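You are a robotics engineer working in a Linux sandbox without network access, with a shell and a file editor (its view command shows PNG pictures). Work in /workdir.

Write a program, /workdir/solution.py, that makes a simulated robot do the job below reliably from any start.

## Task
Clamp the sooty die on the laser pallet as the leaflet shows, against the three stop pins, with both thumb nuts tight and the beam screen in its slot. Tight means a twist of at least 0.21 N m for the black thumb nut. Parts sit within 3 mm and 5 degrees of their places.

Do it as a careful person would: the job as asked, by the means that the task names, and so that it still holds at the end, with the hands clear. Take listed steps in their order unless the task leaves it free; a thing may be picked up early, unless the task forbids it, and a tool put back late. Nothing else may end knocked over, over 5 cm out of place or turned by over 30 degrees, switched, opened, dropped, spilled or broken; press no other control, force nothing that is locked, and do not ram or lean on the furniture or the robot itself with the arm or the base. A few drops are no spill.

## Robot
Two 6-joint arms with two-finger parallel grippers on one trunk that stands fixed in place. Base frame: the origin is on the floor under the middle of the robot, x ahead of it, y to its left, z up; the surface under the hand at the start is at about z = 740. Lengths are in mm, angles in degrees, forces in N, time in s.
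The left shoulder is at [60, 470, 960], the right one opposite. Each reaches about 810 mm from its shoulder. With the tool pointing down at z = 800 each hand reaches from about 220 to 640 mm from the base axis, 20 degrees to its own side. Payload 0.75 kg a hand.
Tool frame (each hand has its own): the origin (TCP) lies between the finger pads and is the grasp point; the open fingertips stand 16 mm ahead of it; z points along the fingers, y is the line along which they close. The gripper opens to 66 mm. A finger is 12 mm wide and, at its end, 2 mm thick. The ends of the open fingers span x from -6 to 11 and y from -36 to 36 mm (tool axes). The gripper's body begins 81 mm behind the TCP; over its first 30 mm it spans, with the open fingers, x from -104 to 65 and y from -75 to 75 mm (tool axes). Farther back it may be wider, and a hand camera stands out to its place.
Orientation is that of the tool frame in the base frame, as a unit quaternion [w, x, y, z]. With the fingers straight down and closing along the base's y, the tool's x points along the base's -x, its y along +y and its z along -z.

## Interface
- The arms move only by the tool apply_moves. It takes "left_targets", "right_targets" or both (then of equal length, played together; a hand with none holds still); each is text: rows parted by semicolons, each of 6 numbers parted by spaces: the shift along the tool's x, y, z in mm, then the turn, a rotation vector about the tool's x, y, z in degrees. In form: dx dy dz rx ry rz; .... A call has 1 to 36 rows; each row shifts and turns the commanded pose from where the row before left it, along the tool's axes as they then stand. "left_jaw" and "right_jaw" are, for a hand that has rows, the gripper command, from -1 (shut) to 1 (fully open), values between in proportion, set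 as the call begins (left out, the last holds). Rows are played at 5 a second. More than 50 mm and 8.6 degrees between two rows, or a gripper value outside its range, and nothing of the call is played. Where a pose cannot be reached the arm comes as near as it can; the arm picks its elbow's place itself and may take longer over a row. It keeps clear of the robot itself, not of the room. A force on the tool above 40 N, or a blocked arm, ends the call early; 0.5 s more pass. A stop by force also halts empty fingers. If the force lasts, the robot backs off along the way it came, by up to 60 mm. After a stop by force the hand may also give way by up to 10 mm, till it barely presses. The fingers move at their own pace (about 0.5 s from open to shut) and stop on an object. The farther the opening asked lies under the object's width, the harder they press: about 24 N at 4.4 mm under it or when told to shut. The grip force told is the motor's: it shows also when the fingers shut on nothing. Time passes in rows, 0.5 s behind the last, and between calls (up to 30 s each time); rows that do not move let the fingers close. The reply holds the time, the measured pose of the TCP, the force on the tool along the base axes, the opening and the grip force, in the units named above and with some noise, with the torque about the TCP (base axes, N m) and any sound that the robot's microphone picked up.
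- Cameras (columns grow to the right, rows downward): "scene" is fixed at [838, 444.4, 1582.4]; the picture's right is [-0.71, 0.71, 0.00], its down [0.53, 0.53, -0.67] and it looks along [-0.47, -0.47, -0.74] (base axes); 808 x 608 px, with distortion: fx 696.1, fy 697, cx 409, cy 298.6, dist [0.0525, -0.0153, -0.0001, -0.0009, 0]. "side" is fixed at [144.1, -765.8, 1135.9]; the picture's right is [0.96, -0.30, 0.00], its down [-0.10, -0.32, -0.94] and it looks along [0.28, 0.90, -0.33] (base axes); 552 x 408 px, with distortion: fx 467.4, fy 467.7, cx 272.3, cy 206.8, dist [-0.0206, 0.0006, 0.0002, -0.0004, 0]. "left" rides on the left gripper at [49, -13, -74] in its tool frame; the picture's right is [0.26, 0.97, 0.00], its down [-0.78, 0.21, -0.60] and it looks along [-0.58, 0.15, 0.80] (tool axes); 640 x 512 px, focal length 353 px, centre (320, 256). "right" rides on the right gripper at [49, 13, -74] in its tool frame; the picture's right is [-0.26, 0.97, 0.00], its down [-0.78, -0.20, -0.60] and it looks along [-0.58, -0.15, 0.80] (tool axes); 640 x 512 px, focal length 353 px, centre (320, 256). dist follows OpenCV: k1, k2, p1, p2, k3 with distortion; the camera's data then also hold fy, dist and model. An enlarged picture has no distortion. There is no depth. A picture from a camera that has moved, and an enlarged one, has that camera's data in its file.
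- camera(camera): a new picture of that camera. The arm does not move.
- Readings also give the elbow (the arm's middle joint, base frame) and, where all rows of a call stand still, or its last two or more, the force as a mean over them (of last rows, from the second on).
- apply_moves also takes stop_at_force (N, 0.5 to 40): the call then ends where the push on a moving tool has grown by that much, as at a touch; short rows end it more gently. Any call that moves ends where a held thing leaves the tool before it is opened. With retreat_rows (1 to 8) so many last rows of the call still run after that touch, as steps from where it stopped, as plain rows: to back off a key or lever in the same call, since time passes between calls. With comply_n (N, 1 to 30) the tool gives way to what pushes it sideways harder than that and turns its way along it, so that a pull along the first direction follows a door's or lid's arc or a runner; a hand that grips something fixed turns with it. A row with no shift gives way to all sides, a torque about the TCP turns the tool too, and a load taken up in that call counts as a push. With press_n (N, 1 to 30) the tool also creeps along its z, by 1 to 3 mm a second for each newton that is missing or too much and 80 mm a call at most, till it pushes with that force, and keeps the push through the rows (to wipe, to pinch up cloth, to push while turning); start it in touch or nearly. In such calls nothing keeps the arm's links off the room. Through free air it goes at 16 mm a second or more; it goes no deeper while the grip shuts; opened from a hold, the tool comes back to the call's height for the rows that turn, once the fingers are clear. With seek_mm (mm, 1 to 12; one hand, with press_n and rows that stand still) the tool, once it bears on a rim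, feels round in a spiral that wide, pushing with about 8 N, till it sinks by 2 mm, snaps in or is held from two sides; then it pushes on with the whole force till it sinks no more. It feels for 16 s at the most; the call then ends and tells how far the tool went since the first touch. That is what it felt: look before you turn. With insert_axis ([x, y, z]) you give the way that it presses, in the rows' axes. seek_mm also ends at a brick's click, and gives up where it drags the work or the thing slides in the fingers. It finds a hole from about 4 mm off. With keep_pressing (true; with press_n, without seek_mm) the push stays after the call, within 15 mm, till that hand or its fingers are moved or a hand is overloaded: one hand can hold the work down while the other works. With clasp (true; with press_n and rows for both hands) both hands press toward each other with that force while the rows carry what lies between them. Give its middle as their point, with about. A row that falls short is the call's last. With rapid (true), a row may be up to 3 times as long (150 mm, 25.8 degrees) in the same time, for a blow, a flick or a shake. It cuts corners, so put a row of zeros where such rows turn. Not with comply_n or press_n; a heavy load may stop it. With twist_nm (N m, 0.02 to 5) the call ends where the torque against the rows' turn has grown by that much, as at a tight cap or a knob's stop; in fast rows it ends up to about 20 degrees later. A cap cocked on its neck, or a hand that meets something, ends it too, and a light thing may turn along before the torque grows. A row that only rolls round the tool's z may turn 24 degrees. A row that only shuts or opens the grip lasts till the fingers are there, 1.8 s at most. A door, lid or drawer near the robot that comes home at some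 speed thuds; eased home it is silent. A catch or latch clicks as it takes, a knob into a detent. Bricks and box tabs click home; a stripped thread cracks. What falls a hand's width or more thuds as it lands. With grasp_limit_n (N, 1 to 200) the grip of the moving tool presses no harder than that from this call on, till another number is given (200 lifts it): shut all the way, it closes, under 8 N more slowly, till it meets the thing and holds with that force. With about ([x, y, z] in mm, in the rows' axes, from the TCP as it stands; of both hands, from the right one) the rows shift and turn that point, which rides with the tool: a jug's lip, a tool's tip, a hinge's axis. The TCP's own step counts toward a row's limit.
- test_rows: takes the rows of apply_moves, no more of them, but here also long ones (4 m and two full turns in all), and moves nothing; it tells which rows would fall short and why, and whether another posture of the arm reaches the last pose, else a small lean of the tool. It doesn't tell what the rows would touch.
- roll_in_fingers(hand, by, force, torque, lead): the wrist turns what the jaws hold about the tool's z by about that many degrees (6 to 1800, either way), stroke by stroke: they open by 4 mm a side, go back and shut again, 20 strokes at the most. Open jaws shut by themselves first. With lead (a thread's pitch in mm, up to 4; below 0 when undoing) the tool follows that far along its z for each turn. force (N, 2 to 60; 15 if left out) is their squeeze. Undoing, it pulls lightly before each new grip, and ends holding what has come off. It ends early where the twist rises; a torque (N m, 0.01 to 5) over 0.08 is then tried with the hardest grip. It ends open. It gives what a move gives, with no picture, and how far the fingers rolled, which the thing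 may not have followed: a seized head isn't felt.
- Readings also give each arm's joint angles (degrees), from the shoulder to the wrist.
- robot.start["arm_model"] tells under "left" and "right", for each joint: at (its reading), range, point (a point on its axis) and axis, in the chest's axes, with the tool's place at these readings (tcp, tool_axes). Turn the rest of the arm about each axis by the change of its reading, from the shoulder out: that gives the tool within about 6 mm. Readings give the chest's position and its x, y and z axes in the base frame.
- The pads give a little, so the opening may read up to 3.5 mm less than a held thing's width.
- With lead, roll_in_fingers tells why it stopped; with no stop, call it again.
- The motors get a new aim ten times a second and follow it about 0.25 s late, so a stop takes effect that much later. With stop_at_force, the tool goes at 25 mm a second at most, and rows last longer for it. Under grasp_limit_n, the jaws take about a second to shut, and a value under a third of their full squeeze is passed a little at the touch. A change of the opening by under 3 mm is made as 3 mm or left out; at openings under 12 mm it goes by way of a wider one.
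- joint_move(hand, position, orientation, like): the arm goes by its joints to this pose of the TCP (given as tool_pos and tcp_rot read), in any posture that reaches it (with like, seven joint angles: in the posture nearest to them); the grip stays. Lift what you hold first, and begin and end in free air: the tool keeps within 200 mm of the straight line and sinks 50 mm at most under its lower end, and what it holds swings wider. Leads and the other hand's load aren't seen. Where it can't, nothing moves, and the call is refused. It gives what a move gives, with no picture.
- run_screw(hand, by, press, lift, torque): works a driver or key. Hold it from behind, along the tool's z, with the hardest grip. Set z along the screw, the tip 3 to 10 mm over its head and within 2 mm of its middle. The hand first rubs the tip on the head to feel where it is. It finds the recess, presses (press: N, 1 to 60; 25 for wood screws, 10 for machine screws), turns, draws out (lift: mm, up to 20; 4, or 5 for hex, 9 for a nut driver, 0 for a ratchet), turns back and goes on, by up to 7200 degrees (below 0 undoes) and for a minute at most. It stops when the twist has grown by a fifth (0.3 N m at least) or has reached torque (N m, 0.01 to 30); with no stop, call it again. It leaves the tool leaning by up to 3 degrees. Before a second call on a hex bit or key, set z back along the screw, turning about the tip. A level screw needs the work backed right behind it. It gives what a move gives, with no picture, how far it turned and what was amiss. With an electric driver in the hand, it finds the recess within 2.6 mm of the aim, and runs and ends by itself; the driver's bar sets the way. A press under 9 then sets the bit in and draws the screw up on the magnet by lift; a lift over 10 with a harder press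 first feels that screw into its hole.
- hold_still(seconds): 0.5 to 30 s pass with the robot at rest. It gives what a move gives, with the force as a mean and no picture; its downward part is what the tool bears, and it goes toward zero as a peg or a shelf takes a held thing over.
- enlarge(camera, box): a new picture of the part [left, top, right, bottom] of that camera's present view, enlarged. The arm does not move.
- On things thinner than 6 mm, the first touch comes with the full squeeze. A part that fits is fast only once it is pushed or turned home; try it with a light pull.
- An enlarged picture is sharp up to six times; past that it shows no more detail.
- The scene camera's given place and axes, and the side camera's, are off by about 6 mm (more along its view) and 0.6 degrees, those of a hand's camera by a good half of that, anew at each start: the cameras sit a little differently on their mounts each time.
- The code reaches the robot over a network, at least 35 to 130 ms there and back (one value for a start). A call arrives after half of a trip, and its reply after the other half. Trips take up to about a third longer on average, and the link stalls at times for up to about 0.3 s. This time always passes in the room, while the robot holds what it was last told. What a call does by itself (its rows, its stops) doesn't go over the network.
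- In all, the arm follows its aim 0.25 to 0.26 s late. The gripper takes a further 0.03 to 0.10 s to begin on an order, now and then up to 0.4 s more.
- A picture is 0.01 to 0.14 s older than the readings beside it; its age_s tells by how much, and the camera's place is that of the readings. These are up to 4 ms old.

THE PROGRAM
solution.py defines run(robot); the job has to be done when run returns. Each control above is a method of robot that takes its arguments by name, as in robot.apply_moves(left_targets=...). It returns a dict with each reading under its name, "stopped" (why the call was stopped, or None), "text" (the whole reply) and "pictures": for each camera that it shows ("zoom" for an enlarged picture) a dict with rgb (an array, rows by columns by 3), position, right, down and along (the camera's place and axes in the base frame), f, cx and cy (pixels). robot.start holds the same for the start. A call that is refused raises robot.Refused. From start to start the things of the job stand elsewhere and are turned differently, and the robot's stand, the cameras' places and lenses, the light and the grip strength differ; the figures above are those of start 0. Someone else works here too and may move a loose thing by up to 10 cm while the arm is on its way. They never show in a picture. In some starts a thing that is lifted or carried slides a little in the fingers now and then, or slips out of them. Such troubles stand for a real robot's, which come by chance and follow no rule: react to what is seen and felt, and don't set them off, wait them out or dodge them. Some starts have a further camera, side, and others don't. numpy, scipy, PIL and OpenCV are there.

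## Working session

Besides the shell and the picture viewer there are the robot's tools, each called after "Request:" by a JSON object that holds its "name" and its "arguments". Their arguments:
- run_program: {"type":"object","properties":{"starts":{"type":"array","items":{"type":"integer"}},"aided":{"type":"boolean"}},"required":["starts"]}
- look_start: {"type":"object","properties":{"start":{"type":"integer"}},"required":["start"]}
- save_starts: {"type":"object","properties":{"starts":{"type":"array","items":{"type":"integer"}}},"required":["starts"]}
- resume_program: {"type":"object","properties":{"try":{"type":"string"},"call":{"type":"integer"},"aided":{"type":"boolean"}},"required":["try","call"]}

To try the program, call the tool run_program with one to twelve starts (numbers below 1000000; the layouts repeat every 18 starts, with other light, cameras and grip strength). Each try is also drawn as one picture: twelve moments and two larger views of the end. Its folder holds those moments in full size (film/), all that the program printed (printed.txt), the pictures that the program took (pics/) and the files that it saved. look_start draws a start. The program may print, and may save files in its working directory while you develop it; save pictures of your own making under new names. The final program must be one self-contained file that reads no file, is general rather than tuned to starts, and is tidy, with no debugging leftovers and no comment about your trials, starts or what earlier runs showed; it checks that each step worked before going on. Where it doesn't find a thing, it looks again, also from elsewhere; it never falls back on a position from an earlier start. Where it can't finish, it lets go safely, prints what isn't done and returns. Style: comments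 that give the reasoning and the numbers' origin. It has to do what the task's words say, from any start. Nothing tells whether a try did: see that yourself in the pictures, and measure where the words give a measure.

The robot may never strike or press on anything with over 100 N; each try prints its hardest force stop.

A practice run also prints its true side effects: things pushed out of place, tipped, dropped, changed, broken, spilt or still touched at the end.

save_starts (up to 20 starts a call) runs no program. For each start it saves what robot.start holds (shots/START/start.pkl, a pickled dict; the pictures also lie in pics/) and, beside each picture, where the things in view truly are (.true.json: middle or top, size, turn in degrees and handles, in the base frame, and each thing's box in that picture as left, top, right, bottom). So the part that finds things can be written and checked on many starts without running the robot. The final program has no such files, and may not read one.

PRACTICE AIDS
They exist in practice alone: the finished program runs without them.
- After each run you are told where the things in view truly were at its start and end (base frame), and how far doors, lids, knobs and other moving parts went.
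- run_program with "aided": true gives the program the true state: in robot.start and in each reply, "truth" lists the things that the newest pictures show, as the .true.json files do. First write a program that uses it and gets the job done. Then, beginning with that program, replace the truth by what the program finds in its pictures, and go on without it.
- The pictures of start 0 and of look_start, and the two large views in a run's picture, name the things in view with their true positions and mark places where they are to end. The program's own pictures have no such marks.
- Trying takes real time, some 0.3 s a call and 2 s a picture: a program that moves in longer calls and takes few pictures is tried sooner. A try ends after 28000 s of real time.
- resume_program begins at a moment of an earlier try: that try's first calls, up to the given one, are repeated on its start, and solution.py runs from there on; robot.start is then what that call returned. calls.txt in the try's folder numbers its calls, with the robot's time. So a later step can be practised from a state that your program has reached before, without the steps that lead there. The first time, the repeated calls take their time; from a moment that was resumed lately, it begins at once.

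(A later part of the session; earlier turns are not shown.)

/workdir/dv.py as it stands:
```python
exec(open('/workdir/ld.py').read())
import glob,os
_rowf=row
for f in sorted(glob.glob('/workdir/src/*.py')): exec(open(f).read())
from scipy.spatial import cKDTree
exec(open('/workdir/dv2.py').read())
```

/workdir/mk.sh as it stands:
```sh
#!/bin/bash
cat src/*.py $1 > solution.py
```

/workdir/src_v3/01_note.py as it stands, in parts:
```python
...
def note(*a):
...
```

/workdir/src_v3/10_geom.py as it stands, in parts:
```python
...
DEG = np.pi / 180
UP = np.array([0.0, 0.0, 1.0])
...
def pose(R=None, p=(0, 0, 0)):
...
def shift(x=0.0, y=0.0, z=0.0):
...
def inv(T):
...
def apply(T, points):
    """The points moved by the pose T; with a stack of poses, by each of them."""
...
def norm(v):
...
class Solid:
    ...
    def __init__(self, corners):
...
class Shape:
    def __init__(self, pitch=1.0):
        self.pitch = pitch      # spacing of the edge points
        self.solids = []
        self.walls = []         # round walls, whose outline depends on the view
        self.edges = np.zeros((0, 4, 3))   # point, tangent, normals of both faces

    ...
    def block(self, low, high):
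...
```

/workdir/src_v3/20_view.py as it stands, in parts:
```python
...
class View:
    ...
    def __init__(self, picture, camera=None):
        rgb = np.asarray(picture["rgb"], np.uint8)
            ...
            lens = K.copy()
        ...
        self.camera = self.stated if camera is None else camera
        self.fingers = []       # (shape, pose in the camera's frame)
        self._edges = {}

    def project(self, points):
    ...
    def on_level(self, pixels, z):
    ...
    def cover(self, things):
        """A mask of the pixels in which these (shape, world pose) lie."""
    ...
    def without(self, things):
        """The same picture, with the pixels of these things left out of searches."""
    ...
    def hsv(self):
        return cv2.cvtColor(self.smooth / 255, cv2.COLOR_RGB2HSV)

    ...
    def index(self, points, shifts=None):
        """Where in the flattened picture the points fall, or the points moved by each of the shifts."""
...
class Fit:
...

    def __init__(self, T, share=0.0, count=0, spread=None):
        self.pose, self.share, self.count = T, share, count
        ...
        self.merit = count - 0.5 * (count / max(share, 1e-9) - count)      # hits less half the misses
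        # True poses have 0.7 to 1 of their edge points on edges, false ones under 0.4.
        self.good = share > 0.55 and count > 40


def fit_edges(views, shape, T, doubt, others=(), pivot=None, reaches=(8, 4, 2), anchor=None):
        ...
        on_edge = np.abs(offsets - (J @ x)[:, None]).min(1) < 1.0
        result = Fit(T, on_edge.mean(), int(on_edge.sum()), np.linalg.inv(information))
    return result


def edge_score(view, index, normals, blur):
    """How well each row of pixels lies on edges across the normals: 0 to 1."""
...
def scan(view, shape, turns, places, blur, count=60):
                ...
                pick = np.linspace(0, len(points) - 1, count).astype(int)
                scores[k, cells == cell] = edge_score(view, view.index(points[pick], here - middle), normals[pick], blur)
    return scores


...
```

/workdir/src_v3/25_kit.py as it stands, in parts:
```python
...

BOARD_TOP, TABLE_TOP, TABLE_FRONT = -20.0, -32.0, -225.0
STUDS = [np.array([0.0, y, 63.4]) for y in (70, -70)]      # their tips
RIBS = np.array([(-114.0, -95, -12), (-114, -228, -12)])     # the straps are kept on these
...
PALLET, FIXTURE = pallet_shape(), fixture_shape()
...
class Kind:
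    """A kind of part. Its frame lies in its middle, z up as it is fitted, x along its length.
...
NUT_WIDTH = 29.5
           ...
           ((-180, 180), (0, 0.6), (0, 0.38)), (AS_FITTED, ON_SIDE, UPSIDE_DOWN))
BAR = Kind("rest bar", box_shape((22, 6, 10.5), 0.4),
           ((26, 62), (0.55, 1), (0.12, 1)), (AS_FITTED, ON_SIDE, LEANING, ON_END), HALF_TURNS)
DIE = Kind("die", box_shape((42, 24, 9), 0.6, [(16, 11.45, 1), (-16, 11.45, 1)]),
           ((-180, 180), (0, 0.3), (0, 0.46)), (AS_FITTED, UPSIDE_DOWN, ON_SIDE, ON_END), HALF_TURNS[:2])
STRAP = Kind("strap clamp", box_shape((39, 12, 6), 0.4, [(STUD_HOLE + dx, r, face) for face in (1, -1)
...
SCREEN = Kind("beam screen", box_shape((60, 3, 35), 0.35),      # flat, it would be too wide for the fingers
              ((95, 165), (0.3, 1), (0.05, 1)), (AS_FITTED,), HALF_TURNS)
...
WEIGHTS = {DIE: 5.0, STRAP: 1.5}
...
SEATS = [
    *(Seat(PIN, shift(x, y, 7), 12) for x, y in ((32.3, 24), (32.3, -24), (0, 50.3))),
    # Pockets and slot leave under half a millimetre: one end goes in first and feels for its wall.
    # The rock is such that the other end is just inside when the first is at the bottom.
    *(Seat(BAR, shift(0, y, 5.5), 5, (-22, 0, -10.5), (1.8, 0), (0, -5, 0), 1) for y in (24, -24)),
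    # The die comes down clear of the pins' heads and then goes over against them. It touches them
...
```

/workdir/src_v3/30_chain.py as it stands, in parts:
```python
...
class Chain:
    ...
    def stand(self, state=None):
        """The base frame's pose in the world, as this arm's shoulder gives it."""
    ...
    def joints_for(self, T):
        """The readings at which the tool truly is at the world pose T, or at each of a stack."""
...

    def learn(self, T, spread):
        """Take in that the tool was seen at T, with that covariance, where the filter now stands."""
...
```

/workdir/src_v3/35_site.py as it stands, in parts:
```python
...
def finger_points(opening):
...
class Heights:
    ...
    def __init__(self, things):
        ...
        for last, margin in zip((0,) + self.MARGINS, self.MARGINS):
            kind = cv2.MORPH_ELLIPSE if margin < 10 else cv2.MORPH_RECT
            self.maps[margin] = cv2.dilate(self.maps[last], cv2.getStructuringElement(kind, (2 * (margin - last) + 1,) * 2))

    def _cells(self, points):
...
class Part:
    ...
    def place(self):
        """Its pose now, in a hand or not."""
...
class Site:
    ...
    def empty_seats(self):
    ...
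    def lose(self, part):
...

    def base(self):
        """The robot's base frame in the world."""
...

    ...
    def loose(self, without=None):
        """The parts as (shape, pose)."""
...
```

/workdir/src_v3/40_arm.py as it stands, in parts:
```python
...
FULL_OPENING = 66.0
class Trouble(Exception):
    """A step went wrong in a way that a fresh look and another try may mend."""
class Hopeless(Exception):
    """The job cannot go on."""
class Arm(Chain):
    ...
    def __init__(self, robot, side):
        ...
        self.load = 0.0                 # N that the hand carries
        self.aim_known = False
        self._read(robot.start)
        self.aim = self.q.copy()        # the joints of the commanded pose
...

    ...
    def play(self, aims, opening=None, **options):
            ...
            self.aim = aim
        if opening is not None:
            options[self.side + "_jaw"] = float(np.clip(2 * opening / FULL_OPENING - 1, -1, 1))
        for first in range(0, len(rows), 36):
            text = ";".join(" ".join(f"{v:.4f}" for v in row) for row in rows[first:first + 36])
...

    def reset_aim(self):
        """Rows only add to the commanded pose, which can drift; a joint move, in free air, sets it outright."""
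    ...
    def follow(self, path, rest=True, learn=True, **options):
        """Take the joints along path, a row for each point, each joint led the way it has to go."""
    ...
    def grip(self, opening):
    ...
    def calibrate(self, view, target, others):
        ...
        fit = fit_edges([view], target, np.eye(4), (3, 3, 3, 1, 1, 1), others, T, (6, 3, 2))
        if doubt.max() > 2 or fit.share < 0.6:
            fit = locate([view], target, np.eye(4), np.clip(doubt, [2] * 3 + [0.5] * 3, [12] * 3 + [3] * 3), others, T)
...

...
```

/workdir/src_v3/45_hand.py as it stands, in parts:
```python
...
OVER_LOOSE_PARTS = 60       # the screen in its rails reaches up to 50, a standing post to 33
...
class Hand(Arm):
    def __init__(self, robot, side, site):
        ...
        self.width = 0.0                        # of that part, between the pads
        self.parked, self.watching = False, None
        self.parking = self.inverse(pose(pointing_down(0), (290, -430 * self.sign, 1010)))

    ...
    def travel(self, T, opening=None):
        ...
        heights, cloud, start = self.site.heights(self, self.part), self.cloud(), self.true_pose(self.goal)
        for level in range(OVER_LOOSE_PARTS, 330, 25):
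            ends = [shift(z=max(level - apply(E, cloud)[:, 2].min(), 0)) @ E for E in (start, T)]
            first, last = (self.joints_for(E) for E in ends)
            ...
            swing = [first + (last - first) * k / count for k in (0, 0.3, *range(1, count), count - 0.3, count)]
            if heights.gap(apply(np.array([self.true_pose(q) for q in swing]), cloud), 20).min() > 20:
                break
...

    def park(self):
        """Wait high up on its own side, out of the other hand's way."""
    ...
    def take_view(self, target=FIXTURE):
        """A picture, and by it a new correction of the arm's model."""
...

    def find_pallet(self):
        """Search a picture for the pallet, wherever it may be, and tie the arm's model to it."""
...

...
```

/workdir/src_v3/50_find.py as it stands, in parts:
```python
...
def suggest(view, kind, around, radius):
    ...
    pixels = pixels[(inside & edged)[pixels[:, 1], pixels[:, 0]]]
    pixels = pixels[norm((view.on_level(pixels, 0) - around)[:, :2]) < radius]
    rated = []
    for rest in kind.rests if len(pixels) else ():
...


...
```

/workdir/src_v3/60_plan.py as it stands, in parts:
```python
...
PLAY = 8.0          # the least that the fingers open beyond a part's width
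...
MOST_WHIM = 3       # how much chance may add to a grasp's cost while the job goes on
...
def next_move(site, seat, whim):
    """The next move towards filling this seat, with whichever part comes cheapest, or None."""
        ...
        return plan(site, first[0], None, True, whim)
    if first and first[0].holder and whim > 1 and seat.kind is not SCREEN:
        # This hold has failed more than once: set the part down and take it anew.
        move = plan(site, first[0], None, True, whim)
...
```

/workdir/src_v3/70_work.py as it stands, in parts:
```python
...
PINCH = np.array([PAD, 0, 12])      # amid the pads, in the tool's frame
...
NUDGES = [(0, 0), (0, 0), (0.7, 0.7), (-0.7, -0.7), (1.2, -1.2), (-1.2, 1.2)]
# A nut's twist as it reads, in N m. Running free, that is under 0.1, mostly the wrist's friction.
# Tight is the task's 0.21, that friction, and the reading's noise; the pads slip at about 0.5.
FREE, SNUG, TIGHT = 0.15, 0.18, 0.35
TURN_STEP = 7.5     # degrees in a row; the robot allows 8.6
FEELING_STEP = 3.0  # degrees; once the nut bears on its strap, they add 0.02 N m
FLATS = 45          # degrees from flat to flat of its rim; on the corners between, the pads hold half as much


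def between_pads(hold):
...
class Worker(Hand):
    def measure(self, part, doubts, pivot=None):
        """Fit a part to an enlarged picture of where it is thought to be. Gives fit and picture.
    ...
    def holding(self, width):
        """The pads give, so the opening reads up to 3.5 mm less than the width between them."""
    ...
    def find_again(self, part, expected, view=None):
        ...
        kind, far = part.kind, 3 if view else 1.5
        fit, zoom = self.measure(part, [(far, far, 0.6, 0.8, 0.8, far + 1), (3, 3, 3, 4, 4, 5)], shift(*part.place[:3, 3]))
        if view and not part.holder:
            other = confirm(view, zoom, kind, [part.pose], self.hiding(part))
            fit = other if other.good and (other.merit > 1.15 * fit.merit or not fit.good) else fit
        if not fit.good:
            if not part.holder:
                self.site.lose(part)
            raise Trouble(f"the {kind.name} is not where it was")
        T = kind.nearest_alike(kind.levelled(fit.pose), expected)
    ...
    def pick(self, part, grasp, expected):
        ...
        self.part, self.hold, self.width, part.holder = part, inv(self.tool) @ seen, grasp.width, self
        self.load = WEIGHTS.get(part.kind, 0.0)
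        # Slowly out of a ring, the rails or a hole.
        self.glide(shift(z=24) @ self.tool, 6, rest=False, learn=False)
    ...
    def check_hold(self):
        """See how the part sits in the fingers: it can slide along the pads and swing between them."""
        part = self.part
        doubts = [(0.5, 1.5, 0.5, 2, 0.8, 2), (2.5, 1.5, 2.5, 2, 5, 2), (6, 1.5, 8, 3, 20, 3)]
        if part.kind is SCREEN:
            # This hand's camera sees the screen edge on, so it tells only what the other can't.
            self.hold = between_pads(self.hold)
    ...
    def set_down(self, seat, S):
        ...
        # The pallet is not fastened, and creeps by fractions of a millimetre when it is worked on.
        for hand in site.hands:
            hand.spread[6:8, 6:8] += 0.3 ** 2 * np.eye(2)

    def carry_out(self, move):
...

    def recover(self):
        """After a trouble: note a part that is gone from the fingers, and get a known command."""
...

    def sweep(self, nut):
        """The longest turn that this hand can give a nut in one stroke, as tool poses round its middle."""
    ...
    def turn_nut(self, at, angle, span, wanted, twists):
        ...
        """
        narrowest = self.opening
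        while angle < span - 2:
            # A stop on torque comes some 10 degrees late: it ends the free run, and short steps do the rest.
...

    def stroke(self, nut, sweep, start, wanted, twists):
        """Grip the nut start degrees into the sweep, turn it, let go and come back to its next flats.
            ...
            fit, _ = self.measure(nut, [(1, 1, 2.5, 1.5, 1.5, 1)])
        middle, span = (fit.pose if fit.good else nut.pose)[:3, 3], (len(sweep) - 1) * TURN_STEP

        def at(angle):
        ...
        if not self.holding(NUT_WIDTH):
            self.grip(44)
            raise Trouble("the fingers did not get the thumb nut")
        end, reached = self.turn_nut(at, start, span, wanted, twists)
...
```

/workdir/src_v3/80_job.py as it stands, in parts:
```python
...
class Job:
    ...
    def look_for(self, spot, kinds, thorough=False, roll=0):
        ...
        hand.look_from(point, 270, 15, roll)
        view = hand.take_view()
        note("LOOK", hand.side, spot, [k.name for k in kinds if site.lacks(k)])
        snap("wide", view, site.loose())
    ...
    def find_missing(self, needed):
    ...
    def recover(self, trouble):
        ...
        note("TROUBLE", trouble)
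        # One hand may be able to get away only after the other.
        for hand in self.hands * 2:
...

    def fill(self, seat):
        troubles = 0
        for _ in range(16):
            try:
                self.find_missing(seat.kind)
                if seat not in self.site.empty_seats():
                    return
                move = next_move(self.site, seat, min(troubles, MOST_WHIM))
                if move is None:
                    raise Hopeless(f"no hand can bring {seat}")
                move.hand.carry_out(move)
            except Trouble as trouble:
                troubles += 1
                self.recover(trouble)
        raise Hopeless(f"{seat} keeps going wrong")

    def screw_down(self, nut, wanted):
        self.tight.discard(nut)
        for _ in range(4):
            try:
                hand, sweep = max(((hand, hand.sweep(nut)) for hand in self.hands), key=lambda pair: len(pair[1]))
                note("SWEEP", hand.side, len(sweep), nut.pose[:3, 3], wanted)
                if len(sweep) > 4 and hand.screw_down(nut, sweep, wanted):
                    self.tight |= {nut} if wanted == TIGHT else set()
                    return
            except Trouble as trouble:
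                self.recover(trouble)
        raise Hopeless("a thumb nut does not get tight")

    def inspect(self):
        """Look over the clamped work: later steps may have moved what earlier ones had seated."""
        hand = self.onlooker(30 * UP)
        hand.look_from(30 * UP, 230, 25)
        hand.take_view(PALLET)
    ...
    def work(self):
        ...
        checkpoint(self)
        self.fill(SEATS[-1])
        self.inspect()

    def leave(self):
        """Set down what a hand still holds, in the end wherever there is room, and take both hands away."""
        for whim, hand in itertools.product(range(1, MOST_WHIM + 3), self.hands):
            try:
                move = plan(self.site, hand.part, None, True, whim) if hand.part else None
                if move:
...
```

```bash
cd /workdir && python t56.py | grep -v chroma | cut -c1-220
```

```text
stop pin raw 86 share pct [0.91 0.92 0.93 1.  ] H [ 3.  9. 11.] S [0.57 0.63 0.75 0.82 0.82] V [0.27 0.28 0.35 0.55 0.58] ['start7', 'start2', 'start21']
stop pin norm 86 share pct [0.92 0.93 0.93 1.  ] H [ 5.  9. 11.] S [0.64 0.64 0.75 0.82 0.82] V [0.3  0.3  0.37 0.62 0.66] ['start2', 'start7', 'start2']
rest bar raw 79 share pct [0.34 0.38 0.63 0.96] H [36. 42. 53.] S [0.35 0.49 0.68 0.77 0.82] V [0.34 0.35 0.51 0.9  0.95] ['start33', 'start15', 'start0']
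rest bar norm 79 share pct [0.35 0.38 0.64 0.94] H [36. 41. 55.] S [0.35 0.5  0.68 0.78 0.81] V [0.37 0.38 0.51 0.96 1.01] ['start33', 'start15', 'start0']
heel post raw 91 share pct [1. 1. 1. 1.] H [-155.   39.   69.] S [0.05 0.07 0.24 0.49 0.5 ] V [0.35 0.36 0.43 0.54 0.55] ['start29', 'start0', 'start0']
heel post norm 91 share pct [0.84 0.86 0.92 1.  ] H [35. 41. 66.] S [0.05 0.06 0.23 0.44 0.45] V [0.37 0.39 0.46 0.54 0.56] ['start1', 'start13', 'start31']
thumb nut raw 82 share pct [0.9  0.96 0.99 1.  ] H [-159.   10.  155.] S [0.02 0.02 0.05 0.21 0.27] V [0.16 0.17 0.24 0.34 0.36] ['start30', 'start29', 'start31']
thumb nut norm 82 share pct [0.97 0.97 0.99 1.  ] H [-147.   25.  137.] S [0.01 0.01 0.02 0.15 0.24] V [0.16 0.18 0.24 0.32 0.33] ['start7', 'start29', 'start29']
die raw 57 share pct [0.37 0.44 0.82 0.99] H [-157.   47.   75.] S [0.02 0.03 0.07 0.18 0.18] V [0.28 0.28 0.35 0.49 0.51] ['start3', 'start3', 'start22']
die norm 57 share pct [0.88 0.92 0.95 1.  ] H [40. 44. 47.] S [0.08 0.08 0.09 0.1  0.11] V [0.32 0.34 0.38 0.41 0.41] ['start27', 'start15', 'start35']
strap clamp raw 51 share pct [0.84 0.91 0.93 0.97] H [-142. -140. -136.] S [0.44 0.44 0.6  0.65 0.66] V [0.52 0.52 0.63 0.81 0.85] ['start30', 'start30', 'start27']
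strap clamp norm 51 share pct [0.93 0.93 0.94 0.97] H [-142. -140. -139.] S [0.57 0.57 0.6  0.62 0.63] V [0.55 0.58 0.67 0.74 0.79] ['start8', 'start33', 'start7']
beam screen raw 31 share pct [0.69 0.75 0.85 0.88] H [ 98. 125. 134.] S [0.47 0.47 0.51 0.54 0.55] V [0.18 0.18 0.22 0.29 0.29] ['start30', 'start30', 'start30']
beam screen norm 31 share pct [0.84 0.84 0.86 0.88] H [118. 125. 132.] S [0.45 0.46 0.5  0.54 0.55] V [0.22 0.22 0.25 0.3  0.31] ['start30', 'start2', 'start35']
```

```bash
cd /workdir && python - <<'EOF'
import re
def sub(f, a, b, n=1):
    s=open(f).read(); assert s.count(a)>=1, (f,a); 
    assert n!=1 or s.count(a)==1, ('many',f,a)
    open(f,'w').write(s.replace(a,b))

# --- view: white balance
f='src/20_view.py'
sub(f,"""        self.fingers = []       # (shape, pose in the camera's frame)
""","""        self.fingers = []       # (shape, pose in the camera's frame)
        self.gain = np.ones(3)  # of red, green and blue, to make up for the light
""")
sub(f,"""cv2.cvtColor(self.smooth / 255, cv2.COLOR_RGB2HSV)""",
"""cv2.cvtColor(np.minimum(self.smooth * self.gain / 255, 1).astype(np.float32), cv2.COLOR_RGB2HSV)""")

f='src/25_kit.py'
sub(f,"""BOARD_TOP, TABLE_TOP, TABLE_FRONT = -20.0, -32.0, -225.0
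""","""BOARD_TOP, TABLE_TOP, TABLE_FRONT, TABLE_LEFT = -20.0, -32.0, -225.0, 465.0
BOARD = Shape().block((-159, -319.5, BOARD_TOP - 1), (74.5, 319.5, BOARD_TOP))
BOARD_COLOUR = np.array([160, 153, 128])     # in the middling light in which the parts' colours are given
""")
sub(f,"((26, 62), (0.55, 1), (0.12, 1))","((26, 62), (0.45, 1), (0.12, 1))")
sub(f,"((-180, 180), (0, 0.3), (0, 0.46))","((-180, 180), (0, 0.25), (0, 0.5))")

f='src/50_find.py'
sub(f,"""    pixels = pixels[norm((view.on_level(pixels, 0) - around)[:, :2]) < radius]
""","""    spots = view.on_level(pixels, BOARD_TOP)
    pixels = pixels[(norm((spots - around)[:, :2]) < radius) & (spots[:, 0] > TABLE_FRONT) & (spots[:, 1] < TABLE_LEFT)]
""")

f='src/45_hand.py'
sub(f,"""        self.parked, self.watching = False, None
        self.parking =""","""        self.dangling = False                   # whether that part has all but slipped out
        self.gain = np.ones(3)                  # the last white balance of its camera
        self.parked, self.watching = False, None
        self.parking =""")
sub(f,"""across by the joints 20 mm clear of everything, and straight down to T.\"\"\"""","""across by the joints well clear of everything, and straight down to T.\"\"\"""")
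sub(f,"""        for level in range(OVER_LOOSE_PARTS, 330, 25):
""","""        for margin, level in itertools.product((20, 9), range(OVER_LOOSE_PARTS, 330, 25)):
""")
sub(f,"cloud), 20).min() > 20:","cloud), margin).min() > margin:")
sub(f,"""    def find_pallet(self):""","""    def balance(self, view):
        \"\"\"Take the light's colour and strength from the kit board, if enough of that shows.\"\"\"
        board = view.without(self.site.loose() + [(PALLET, np.eye(4))]).clear & view.cover([(BOARD, np.eye(4))])
        if board.sum() > 3000:
            self.gain = BOARD_COLOUR / np.maximum(np.median(view.smooth[board], axis=0), 20)
        view.gain = self.gain

    def find_pallet(self):""")

f='src/30_chain.py'
sub(f,"""    def learn(self, T, spread):""","""    def doubt_pallet(self, mm, degrees):
        \"\"\"The pallet, and with it the world's frame, may have been pushed and turned by so much.\"\"\"
        axes = self.base[:3, :3]
        turn = np.r_[np.cross(UP, apply(self.stand(), self.shoulder)) @ axes * DEG, UP @ axes] * degrees
        self.spread[6:12, 6:12] += np.outer(turn, turn) + np.diag([mm ** 2] * 2 + [0] * 4)

    def learn(self, T, spread):""")

f='src/40_arm.py'
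sub(f,"if doubt.max() > 2 or fit.share < 0.6:","if doubt.max() > 2 or fit.share < 0.75:")
sub(f,"""        self.aim_known = False
        self._read""","""        self.aim_known, self.squeezing = False, False
        self._read""")
sub(f,"""        if opening is not None:
""","""        if opening is not None:
            self.squeezing = opening == 0
""")
EOF
grep -n "def stand" -A5 src/30_chain.py; grep -n "\.base\b" src/*.py
```

```text
71:    def stand(self, state=None):
72-        """The base frame's pose in the world, as this arm's shoulder gives it."""
73-        state = self.state if state is None else state
74-        return self.base @ shift(*state[6:9]) @ turned_about(rot_vec(state[9:12]), self.shoulder)
75-
76-    def _model(self, q, state):
src/30_chain.py:25:        self.base = shift(-470, -40, -772)      # first guess: the pallet lies amid the hands' reach
src/30_chain.py:74:        return self.base @ shift(*state[6:9]) @ turned_about(rot_vec(state[9:12]), self.shoulder)
src/30_chain.py:109:        axes = self.base[:3, :3]
src/35_site.py:157:                       + [(FIXTURE, np.eye(4)), (CLUTTER, np.eye(4)), (PLATFORM, self.base())])
src/60_plan.py:133:    return site.base() @ pose(rot_z(90), (390, 0, 900))
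src/80_job.py:28:        right.base = left.stand()
```

```bash
cd /workdir && cat > ed.py <<'EOF'
def sub(f, a, b, n=1):
    s=open(f).read(); assert s.count(a)>=1, (f,a)
    assert n!=1 or s.count(a)==1, ('many',f,a)
    open(f,'w').write(s.replace(a,b))
def between(f, a, b, new):
    s=open(f).read(); i=s.index(a); j=s.index(b,i); open(f,'w').write(s[:i]+new+s[j:])
EOF
python - <<'EOF'
from ed import *
sub('src/50_find.py',"""    spots = view.on_level(pixels, BOARD_TOP)
    pixels = pixels[(norm((spots - around)[:, :2]) < radius) & (spots[:, 0] > TABLE_FRONT) & (spots[:, 1] < TABLE_LEFT)]
""","""    spots = view.on_level(pixels, BOARD_TOP)
    on_table = (spots[:, 0] > TABLE_FRONT - 30) & (spots[:, 1] < TABLE_LEFT)
    pixels = pixels[on_table & (norm((spots - around)[:, :2]) < radius)]
""")
f='src/70_work.py'
sub(f,"""# A nut's twist as it reads, in N m. Running free, that is under 0.1, mostly the wrist's friction.
# Tight is the task's 0.21, that friction, and the reading's noise; the pads slip at about 0.5.
FREE, SNUG, TIGHT = 0.15, 0.18, 0.35
""","""# A nut's twist as it reads, in N m. Running free, that is under 0.1, mostly the wrist's friction.
# Tight is the task's 0.21, that friction, and the reading's noise; the pads slip from about 0.4 on.
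FREE, SNUG, TIGHT = 0.15, 0.22, 0.40
""")
sub(f,"""        self.load = WEIGHTS.get(part.kind, 0.0)
""","""        self.load, self.dangling = WEIGHTS.get(part.kind, 0.0), False
""")
sub(f,"""        part = self.part
        doubts = [(0.5""","""        part = self.part
        if not self.holding(self.width):
            raise Trouble(f"the {part.kind.name} has slipped in the fingers")
        doubts = [(0.5""")
sub(f,"""        for hand in site.hands:
            hand.spread[6:8, 6:8] += 0.3 ** 2 * np.eye(2)
""","""        site.doubt_pallet(0.3, 0.1)
""")
between(f,"    def recover(self):","    def sweep(self",'''    def feel_hold(self):
        """Shut the fingers anew: their opening tells what has become of the part."""
        part = self.part
        self.grip(0)
        if self.opening < 2.5:
            self.site.lose(part)
            part.holder, self.part, self.load = None, None, 0.0
        elif not self.holding(self.width):
            # It has slid till the fingertips caught a thinner end of it, such as a post's 7 mm of peg.
            top = apply(part.place, part.kind.corners)[:, 2].max()
            tips = apply(self.tool, finger_points(self.opening))[:, 2].min()
            self.hold = inv(self.tool) @ shift(z=tips + 7 - top) @ part.place
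            self.width, self.dangling = self.opening + 1, True

    def recover(self):
        """After a trouble: learn what the hand holds, and get a known command."""
        if self.part:
            self.feel_hold()
        if self.squeezing and not self.part:
            # The fingers may be shut on something that must stay where it is.
            self.grip(min(self.opening + PLAY, FULL_OPENING))
        self.parked = self.parked and self.aim_known
        if not (self.part and self.aim_known):
            self.park()
        if not self.part:
            self.grip(FULL_OPENING)

''')
between(f,"        narrowest = self.opening\n","    def stroke(self",'''        openings = [self.opening]
        while angle < span - 2:
            # The robot's own stop on torque would come too late, so the twist is read every 15 degrees.
            # Short steps follow once it rises, or the pads begin to shift over the rim's corners.
            running = max(twists[-5:]) < FREE and np.ptp(openings[-5:]) < 0.4
            angles = np.unique(np.minimum(angle + np.array([TURN_STEP, 2 * TURN_STEP] if running else [FEELING_STEP]), span))
            self.follow([self.joints_for(at(a)) for a in angles], rest=False, learn=False)
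            angle = angles[-1]
            twists.append(self.twist)
            openings.append(self.opening)
            note("turn", angle, self.twist, self.opening, apply(self.tool, PINCH) - apply(at(angle), PINCH), self.force)
            # Pads that are forced apart from the flats can give no more.
            slipping = min(openings) < ON_FLATS and self.opening > min(openings) + 0.5
            if np.mean(twists[-2:]) > wanted or slipping and max(twists[-4:]) > wanted - 0.1:
                return angle, True
            if not self.holding(NUT_WIDTH) or norm(apply(self.tool, PINCH) - apply(at(angle), PINCH)) > 3.5:
                break
        return angle, False

''')
sub(f,"""FLATS = 45          # degrees from flat to flat of its rim; on the corners between, the pads hold half as much
""","""FLATS = 45          # degrees from flat to flat of its rim; on the corners between, the pads hold half as much
ON_FLATS = 27.0     # the opening reads about 26.2 on the flats and 28 on the corners
""")
sub(f,"""        middle, span = (fit.pose if fit.good else nut.pose)[:3, 3], (len(sweep) - 1) * TURN_STEP
""","""        if not fit.good:
            raise Trouble("the thumb nut is not seen on its stud")
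        middle, span = fit.pose[:3, 3], (len(sweep) - 1) * TURN_STEP
""")
sub(f,"""            self.grip(44)
            raise Trouble("the fingers did not get the thumb nut")""","""            raise Trouble("the fingers did not get the thumb nut")""")
sub('src/35_site.py',"""    def base(self):""","""    def doubt_pallet(self, mm, degrees):
        for hand in self.hands:
            hand.doubt_pallet(mm, degrees)

    def base(self):""")
f='src/60_plan.py'
sub(f,"""    if first and first[0].holder and whim > 1 and seat.kind is not SCREEN:
        # This hold has failed more than once: set the part down and take it anew.""",
"""    if first and first[0].holder and (whim > 1 or first[0].holder.dangling) and seat.kind is not SCREEN:
        # This hold is poor, or has failed more than once: set the part down and take it anew.""")
f='src/80_job.py'
sub(f,"""        view = hand.take_view()
        note("LOOK\"""","""        view = hand.take_view()
        hand.balance(view)
        note("LOOK\"""")
sub(f,"""        # One hand may be able""","""        self.site.doubt_pallet(1.5, 1)
        # One hand may be able""")
EOF
grep -n "measure thumb nut" runs/018_start*/notes.txt | awk '{ if ($6<0.55) c++; n++ } END {print c, n}'; grep -c "stroke" runs/018_start*/notes.txt | head -20; grep -h -B3 "stroke" runs/018_start21/notes.txt | head -5;  grep -h "measure thumb nut" runs/018_start*/notes.txt | awk '{print $6}' | sort -n | head -20
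```

```text
 413
runs/018_start19/notes.txt:31
runs/018_start21/notes.txt:29
runs/018_start22/notes.txt:32
runs/018_start24/notes.txt:0
runs/018_start26/notes.txt:29
runs/018_start27/notes.txt:27
runs/018_start29/notes.txt:29
runs/018_start30/notes.txt:0
runs/018_start31/notes.txt:30
runs/018_start32/notes.txt:27
runs/018_start33/notes.txt:37
runs/018_start35/notes.txt:29
 1490  169 turn 12.00 0.05 27.50 [0.29 0.17 0.92] [-0.5  1.2  1.4]
 1492  169 turn 15.00 0.05 27.50 [0.2  0.13 0.92] [-3.8  4.   0.8]
 1514  169 turn 240.00 0.08 27.40 [0.21 0.7  0.7 ] [ 2.6 -0.7  1. ]
 1514  169 stroke 0 240.00 False 62.68
--
0.05
0.06
0.06
0.06
0.06
0.06
0.07
0.07
0.07
0.08
0.08
0.08
0.09
0.09
0.51
0.51
0.51
0.52
0.52
0.53
```

```bash
cd /workdir && for r in runs/01[68]_start*; do echo -n "$r: "; grep -h "measure thumb nut" $r/notes.txt | awk '{ if ($6<0.66) printf "%s/%s@%s ", $6,$7,$1 }'; echo; done
```

```text
runs/016_start0: 0.63/348@1945 0.65/366@2063 0.58/318@2222 0.55/274@2515 0.58/304@2554 0.62/304@2584 
runs/016_start1: 0.62/340@1997 0.65/347@2225 0.65/326@2255 0.11/45@3510 0.54/263@3530 
runs/016_start11: 
runs/016_start12: 0.05/24@2600 
runs/016_start13: 0.61/310@2593 0.63/311@2618 
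runs/016_start15: 
runs/016_start17: 0.63/345@1796 0.64/284@1814 0.63/354@1929 0.58/321@2261 0.65/325@2551 0.65/324@2585 0.57/282@2608 
runs/016_start2: 0.63/351@1738 0.60/335@1811 0.53/295@1821 0.13/40@2450 0.50/260@2566 0.49/252@2585 
runs/016_start3: 0.61/327@1507 0.63/348@1573 0.65/340@1815 0.62/324@2334 0.62/308@2365 
runs/016_start4: 
runs/016_start7: 0.64/353@2456 0.63/327@3764 0.61/302@3804 0.60/294@3830 0.06/30@3875 0.07/35@3909 0.06/31@3934 0.06/28@3973 0.04/21@3994 0.09/41@4020 0.08/36@4049 0.52/279@4080 0.49/260@4108 0.51/269@4136 0.53/277@4165 0.60/320@4190 0.60/320@4224 0.60/323@4252 0.59/316@4282 0.45/242@4312 0.55/292@4334 0.58/306@4377 0.59/312@4411 0.06/32@4447 0.05/26@4481 0.08/42@4515 0.08/40@4546 0.08/42@4579 0.52/280@4617 0.60/324@4655 0.51/267@4686 
runs/016_start8: 0.65/363@2238 
runs/018_start19: 0.63/348@1731 0.65/370@1853 0.63/353@1897 0.65/328@2093 0.57/292@2295 0.62/332@2339 0.61/320@2343 
runs/018_start21: 0.64/357@1474 0.63/333@2260 
runs/018_start22: 0.63/323@2339 
runs/018_start24: 
runs/018_start26: 0.07/35@2131 0.07/33@2137 0.06/32@2164 0.06/30@2170 0.08/41@2199 0.07/35@2204 0.08/43@2220 0.09/45@2225 0.08/44@2243 0.09/45@2248 0.06/29@2266 0.05/26@2270 0.06/29@2283 0.06/29@2287 0.64/344@2309 0.65/330@2392 
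runs/018_start27: 0.65/360@1089 0.65/314@1134 0.61/337@1182 0.64/363@1289 0.63/353@1343 0.63/357@1381 0.63/358@1466 0.53/290@1592 0.56/308@1595 0.65/341@1893 0.64/324@1991 0.62/327@2033 0.63/333@2176 0.51/260@2271 0.51/259@2274 
runs/018_start29: 0.60/314@1475 0.63/346@2013 0.57/292@2587 
runs/018_start30: 
runs/018_start31: 0.63/347@1380 0.57/292@2281 0.65/329@2330 
runs/018_start32: 0.65/359@1229 0.62/344@1604 0.52/281@1997 0.65/332@2090 0.65/326@2139 0.63/326@2187 
runs/018_start33: 0.63/332@2530 
runs/018_start35: 0.63/341@1407 0.60/257@1431 0.53/293@1481 0.56/308@1484 0.65/366@1535 0.62/347@1573 0.63/353@1610 0.63/354@1642 0.63/354@1682 0.64/356@1714 0.64/356@1748 0.59/312@1780 0.61/305@1814 0.52/268@2366 0.51/260@2369 
```

```bash
cd /workdir && cat > sh.py <<'EOF'
import glob,sys,collections,numpy as np
D=collections.defaultdict(list)
for r in sorted(sum((glob.glob('runs/%s_start*'%n) for n in sys.argv[1:]),[])):
    L=open(r+'/notes.txt').read().split('\n'); ctx='?'
    for i,l in enumerate(L):
        w=l.split()
        if len(w)<3: continue
        if w[2]=='MOVE': ctx='pick'
        if w[2]=='shut': ctx='held'
        if w[2]=='SWEEP': ctx='stroke'
        if w[2]=='PLACED': ctx='after'
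        if w[2]=='measure':
            k=w[3] if w[3]=='die' else w[4]; s=float(w[4] if k=='die' else w[5])
            c='placed' if any(' PLACED ' in x for x in L[i+1:i+3]) else 'inspect' if any(' INSPECT ' in x for x in L[i+1:i+3]) else ctx
            D[k,c].append((s,r[5:],w[0]))
for k in sorted(D):
    a=np.array([x[0] for x in D[k]])
    print(k,len(a),'pct',np.percentile(a,(5,25,50)).round(2),[(x[0],x[1].replace('_start','/')+'@'+x[2]) for x in sorted(D[k]) if 0.3<x[0]<0.62][:9] if k[1]!='stroke' else '')
EOF
python sh.py 016 018
```

```text
('bar', 'held') 87 pct [0.8  0.86 0.89] [(0.46, '016/8@745')]
('bar', 'pick') 128 pct [0.75 0.85 0.89] [(0.56, '016/8@697'), (0.58, '016/8@705')]
('bar', 'placed') 53 pct [0.71 0.77 0.83] []
('clamp', 'held') 47 pct [0.76 0.82 0.84] []
('clamp', 'inspect') 16 pct [0.84 0.88 0.91] []
('clamp', 'pick') 86 pct [0.8  0.85 0.87] []
('clamp', 'placed') 43 pct [0.84 0.87 0.9 ] []
('die', 'held') 116 pct [0.66 0.75 0.8 ] [(0.57, '018/31@810'), (0.59, '016/1@942')]
('die', 'inspect') 8 pct [0.78 0.82 0.82] []
('die', 'pick') 209 pct [0.72 0.79 0.92] []
('die', 'placed') 101 pct [0.84 0.9  0.94] []
('nut', 'held') 45 pct [0.65 0.72 0.77] [(0.6, '018/35@1431')]
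('nut', 'pick') 97 pct [0.63 0.71 0.74] [(0.6, '018/29@1475'), (0.61, '016/3@1507')]
('nut', 'placed') 43 pct [0.65 0.7  0.74] [(0.6, '016/2@1811')]
('nut', 'stroke') 638 pct [0.51 0.68 0.73] 
('pin', 'held') 88 pct [0.75 0.81 0.86] []
('pin', 'inspect') 24 pct [0.83 0.9  0.95] [(0.51, '018/31@2468')]
('pin', 'pick') 165 pct [0.73 0.86 0.9 ] [(0.55, '016/2@601')]
('pin', 'placed') 81 pct [0.84 0.9  0.93] []
('post', 'held') 59 pct [0.78 0.82 0.87] [(0.36, '018/24@945')]
('post', 'inspect') 16 pct [0.88 0.93 0.97] []
('post', 'pick') 102 pct [0.73 0.81 0.86] []
('post', 'placed') 48 pct [0.79 0.83 0.87] []
('screen', 'held') 86 pct [0.66 0.8  0.88] [(0.39, '016/13@2920'), (0.61, '018/27@2338')]
('screen', 'pick') 101 pct [0.05 0.13 0.84] [(0.36, '016/13@3314'), (0.38, '016/13@2960'), (0.38, '016/13@3037'), (0.38, '016/13@3067'), (0.38, '016/13@3284'), (0.39, '016/13@3001'), (0.39, '016/13@3101'), (0.39, '016/13@3136'), (0.39, '016/13@3199')]
('screen', 'placed') 18 pct [0.93 0.97 0.98] []
```

```bash
cd /workdir && for k in "thumb nut" "heel post" "stop pin" "rest bar" "strap clamp" "beam screen"; do echo "$k: $(grep -h "candidate $k" runs/01[68]_start*/notes.txt | awk '{print $7}' | sort -n | awk '$1>0.3 && $1<0.72' | tr '\n' ' ')"; done; echo "die: $(grep -h "candidate die" runs/01[68]_start*/notes.txt | awk '{print $6}' | sort -n | awk '$1>0.3 && $1<0.8' | tr '\n' ' ')"
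```

```text
thumb nut: 0.35 0.40 0.68 0.70 0.71 
heel post: 0.31 0.31 0.31 0.31 0.31 0.31 0.31 0.32 0.32 0.32 0.32 0.33 0.33 0.33 0.33 0.34 0.34 0.34 0.34 0.34 0.34 0.35 0.35 0.35 0.36 0.36 0.37 0.38 0.38 0.38 0.39 0.39 0.40 0.40 0.42 0.42 0.43 0.43 0.43 0.47 0.47 0.49 0.49 0.51 0.51 0.52 0.52 0.52 0.52 0.61 0.70 
stop pin: 0.32 0.33 0.37 0.41 0.44 0.45 0.52 0.57 
rest bar: 0.38 0.56 0.62 0.63 0.63 0.65 0.65 0.69 0.69 0.71 
strap clamp: 
beam screen: 
die: 0.31 0.31 0.31 0.33 0.58 0.76 0.76 0.79 
```

```bash
cd /workdir && python - <<'EOF'
from ed import *
sub('src/10_geom.py',"""        self.pitch = pitch      # spacing of the edge points
""","""        self.pitch = pitch      # spacing of the edge points
        # A true pose has 0.7 to 1 of the edge points on a picture's edges, a false one about 0.4 at most.
        self.least_share = 0.55
""")
f='src/20_view.py'
sub(f,"def __init__(self, T, share=0.0, count=0, spread=None):","def __init__(self, T, share=0.0, count=0, spread=None, least_share=1.0):")
sub(f,"""        # True poses have 0.7 to 1 of their edge points on edges, false ones under 0.4.
        self.good = share > 0.55 and count > 40""","""        self.good = share > least_share and count > 40""")
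sub(f,"np.linalg.inv(information))","np.linalg.inv(information), shape.least_share)")
sub('src/25_kit.py',"""BAR = Kind(""","""NUT.shape.least_share = 0.45        # black as it is, its inner edges hardly show
BAR = Kind(""")
f='src/80_job.py'
between(f,"    def fill(self","    def screw_down",'''    def fill(self, seat):
        site, troubles, dead_ends = self.site, 0, 0
        for _ in range(18):
            try:
                self.find_missing(seat.kind)
                if seat not in site.empty_seats():
                    return
                move = next_move(site, seat, min(troubles, MOST_WHIM))
                if move:
                    move.hand.carry_out(move)
                    continue
                dead_ends += 1
                if dead_ends > 2:
                    raise Hopeless(f"no hand can bring {seat}")
                # What was taken for such a part may be something else, or lie otherwise: search anew.
                site.parts = [part for part in site.parts if part.seat or part.holder or part.kind is not seat.kind]
            except Trouble as trouble:
                troubles += 1
                self.recover(trouble)
        raise Hopeless(f"{seat} keeps going wrong")

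''')
between(f,"    def screw_down(self","    def inspect",'''    def screw_down(self, nut, wanted):
        self.tight.discard(nut)
        for _ in range(5):
            try:
                hand, sweep = max(((hand, hand.sweep(nut)) for hand in self.hands), key=lambda pair: len(pair[1]))
                note("SWEEP", hand.side, len(sweep), nut.pose[:3, 3], wanted)
                done = len(sweep) > 4 and hand.screw_down(nut, sweep, wanted)
                # The twist may have dragged the pallet along.
                self.site.doubt_pallet(1, 0.5)
                if done:
                    self.tight |= {nut} if wanted == TIGHT else set()
                    return
            except Trouble as trouble:
                self.recover(trouble)
        raise Hopeless("a thumb nut does not get tight")

''')
sub(f,"""        self.fill(SEATS[-1])
        self.inspect()
""","""        self.fill(SEATS[-1])
        for _ in range(3):
            try:
                return self.inspect()
            except Trouble as trouble:
                self.recover(trouble)
        raise Hopeless("the clamped work could not be looked over")
""")
EOF
./mk.sh && python lint.py | grep -v "in top"; grep -n "finds no free way" -B12 runs/018_start26/notes.txt | cut -c1-200 | tail -40
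```

```text
attrs? ['BytesIO', 'Pickler', 'Unpickler', '__module__', 'apply_moves', 'cached_property', 'default_rng', 'discard', 'enlarge', 'equations', 'joint_move', 'normal', 'process_time', 'simplices', 'time', 'uniform']
unused ['__getattr__', '__str__', 'persistent_id', 'persistent_load', 'restore']
long [16, 37, 566, 970, 1797, 1951, 2025]
1129- 2821  192 down 7.50 [-0.18 -0.54  5.9 ] [-9.8  8.8  0.3]
1130- 2823  192 down 7.50 [-0.18 -0.55  5.77] [-2.7  1.7 -3. ]
1131- 2825  192 down 5.00 [-0.18 -0.65  5.77] [-4.2  5.6  2.9]
1132- 2827  192 down 2.50 [-0.56 -0.32  2.41] [-6.9  7.   1.8]
1133- 2829  192 down 0.00 [0.99 0.99 0.81] [ 3.9 -0.1 13.3]
1134- 2832  192 down -2.50 [0.91 0.9  0.84] [-3.4  5.2  9. ]
1135- 2844  192 calibrate right 0.97 158 [-0.66  0.7   1.05  0.24  0.52  0.71] [0.3  0.34 0.37 0.12 0.11 0.09]
1136- 2846  193 fit beam screen 0.97 313 [ 0.04  0.    0.45  0.81 -0.25  0.33] [52.    0.04 22.45]
1137- 2847  194 fit beam screen 0.97 313 [ 0.08  0.    0.39  1.01 -0.28  0.38] [52.    0.08 22.39]
1138- 2847  194 measure beam screen 0.97 313 [ 0.04  0.    0.45  0.81 -0.25  0.33] [52.    0.04 22.45]
1139- 2847  194 snap 129 beam screen
1140- 2847  194 PLACED beam screen the beam screen at (52, 0) on the pallet [ 0.04  0.    0.45  0.81 -0.25  0.33]
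1141: 2847  194 GIVE UP the right hand finds no free way
```

```bash
cd /workdir && for n in 566 970 1797 1951 2025; do sed -n ${n}p solution.py; done; python - <<'EOF'
from ed import *
sub('src/20_view.py',"""                scores[k, cells == cell] = edge_score(view, view.index(points[pick], here - middle), normals[pick], blur)
""","""                index = view.index(points[pick], here - middle)
                scores[k, cells == cell] = edge_score(view, index, normals[pick], blur)
""")
sub('src/35_site.py',"""            kind = cv2.MORPH_ELLIPSE if margin < 10 else cv2.MORPH_RECT
            self.maps[margin] = cv2.dilate(self.maps[last], cv2.getStructuringElement(kind, (2 * (margin - last) + 1,) * 2))
""","""            form, size = cv2.MORPH_ELLIPSE if margin < 10 else cv2.MORPH_RECT, 2 * (margin - last) + 1
            self.maps[margin] = cv2.dilate(self.maps[last], cv2.getStructuringElement(form, (size, size)))
""")
f='src/70_work.py'
sub(f,"""        fit, zoom = self.measure(part, [(far, far, 0.6, 0.8, 0.8, far + 1), (3, 3, 3, 4, 4, 5)], shift(*part.place[:3, 3]))
""","""        doubts = [(far, far, 0.6, 0.8, 0.8, far + 1), (3, 3, 3, 4, 4, 5)]
        fit, zoom = self.measure(part, doubts, shift(*part.place[:3, 3]))
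""")
sub(f,"""            angles = np.unique(np.minimum(angle + np.array([TURN_STEP, 2 * TURN_STEP] if running else [FEELING_STEP]), span))
""","""            steps = (TURN_STEP, 2 * TURN_STEP) if running else (FEELING_STEP,)
            angles = sorted({min(angle + step, span) for step in steps})
""")
EOF
./mk.sh && python lint.py | grep -v "in top"; sed -n '/def stroke/,$p' src/70_work.py
```

```text
                scores[k, cells == cell] = edge_score(view, view.index(points[pick], here - middle), normals[pick], blur)
            self.maps[margin] = cv2.dilate(self.maps[last], cv2.getStructuringElement(kind, (2 * (margin - last) + 1,) * 2))
        fit, zoom = self.measure(part, [(far, far, 0.6, 0.8, 0.8, far + 1), (3, 3, 3, 4, 4, 5)], shift(*part.place[:3, 3]))
        note("MOVE", self.side, move.part.kind.name, move.cost, move.seat, move.start[:3, 3], self.joints_for(move.start @ move.grasp.tool), self.joints_for(move.end @ move.grasp.tool))
            angles = np.unique(np.minimum(angle + np.array([TURN_STEP, 2 * TURN_STEP] if running else [FEELING_STEP]), span))
attrs? ['BytesIO', 'Pickler', 'Unpickler', '__module__', 'apply_moves', 'cached_property', 'default_rng', 'discard', 'enlarge', 'equations', 'joint_move', 'normal', 'process_time', 'simplices', 'time', 'uniform']
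unused ['__getattr__', '__str__', 'persistent_id', 'persistent_load', 'restore']
long [16, 37, 1953]
    def stroke(self, nut, sweep, start, wanted, twists):
        """Grip the nut start degrees into the sweep, turn it, let go and come back to its next flats.

        Gives the angle of those, and whether the twist is as wanted.
        """
        fit, _ = self.measure(nut, [(1, 1, 2.5, 1.5, 1.5, 1)])
        if not fit.good or norm(fit.pose[:2, 3] - nut.pose[:2, 3]) > 1.5:
            self.take_view(PALLET)
            fit, _ = self.measure(nut, [(1, 1, 2.5, 1.5, 1.5, 1)])
        if not fit.good:
            raise Trouble("the thumb nut is not seen on its stud")
        middle, span = fit.pose[:3, 3], (len(sweep) - 1) * TURN_STEP

        def at(angle):
            return pose(rot_z(-angle), middle - (angle - start) / 360 * THREAD_PITCH * UP) @ sweep[0]

        self.glide(at(start), 8)
        self.settle(at(start), PINCH, 1.2, 1.2, 1.5, 3)
        self.grip(0)
        if not self.holding(NUT_WIDTH):
            raise Trouble("the fingers did not get the thumb nut")
        end, reached = self.turn_nut(at, start, span, wanted, twists)
        note("stroke", start, end, reached, middle[2])
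        nut.pose = shift(*nut.seat.pose[:2, 3], max(middle[2] - (end - start) / 360 * THREAD_PITCH, NUT_HOME))
        self.grip(44)
        self.reset_aim()
        again = end % FLATS if span > FLATS + 10 else 0
        self.follow([self.joints_for(at(a)) for a in np.arange(again, end + 1, TURN_STEP)[::-1]])
        return again, reached

    def screw_down(self, nut, sweep, wanted):
        """Run the nut down till it takes the wanted twist. Tells if it got there."""
        self.site.other(self).park()
        self.travel(self.over(shift(*nut.pose[:3, 3]) @ sweep[0]), FULL_OPENING)
        self.take_view(PALLET)
        self.grip(44)
        start, twists = 0, [FREE]
        # The thread takes 6.4 turns; a hand that slips on the rim needs more.
        for _ in range(int(10 * 360 / max((len(sweep) - 1) * TURN_STEP - FLATS, 30)) + 4):
            start, reached = self.stroke(nut, sweep, start, wanted, twists)
            turns_left = (nut.pose[2, 3] - NUT_HOME) / THREAD_PITCH
            # A picture gives the height to 2 mm; a twist farther up than that is not from the strap.
            if reached and turns_left < 2.5 or wanted == SNUG and turns_left < 1:
                return True
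        return False
```

```bash
cd /workdir && python - <<'EOF'
from ed import *
f='src/70_work.py'
sub(f,"""        self.grip(44)
        self.reset_aim()
        again = end % FLATS if span > FLATS + 10 else 0
        self.follow([self.joints_for(at(a)) for a in np.arange(again, end + 1, TURN_STEP)[::-1]])
""","""        # A grip that sat on the corners is moved on each time, till it finds the flats.
        again = (end + FLATS / 4 * (self.opening > ON_FLATS)) % FLATS if span > FLATS + 10 else 0
        self.grip(44)
        self.reset_aim()
        way_back = np.linspace(end, again, int(abs(end - again) / TURN_STEP) + 2)[1:]
        self.follow([self.joints_for(at(a)) for a in way_back])
""")
EOF
./mk.sh && python lint.py | grep -v "in top" | head -3; rm -rf src_v4; cp -r src src_v4
```

```text
attrs? ['BytesIO', 'Pickler', 'Unpickler', '__module__', 'apply_moves', 'cached_property', 'default_rng', 'discard', 'enlarge', 'equations', 'joint_move', 'normal', 'process_time', 'simplices', 'time', 'uniform']
unused ['__getattr__', '__str__', 'persistent_id', 'persistent_load', 'restore']
long [16, 37, 1953]
```

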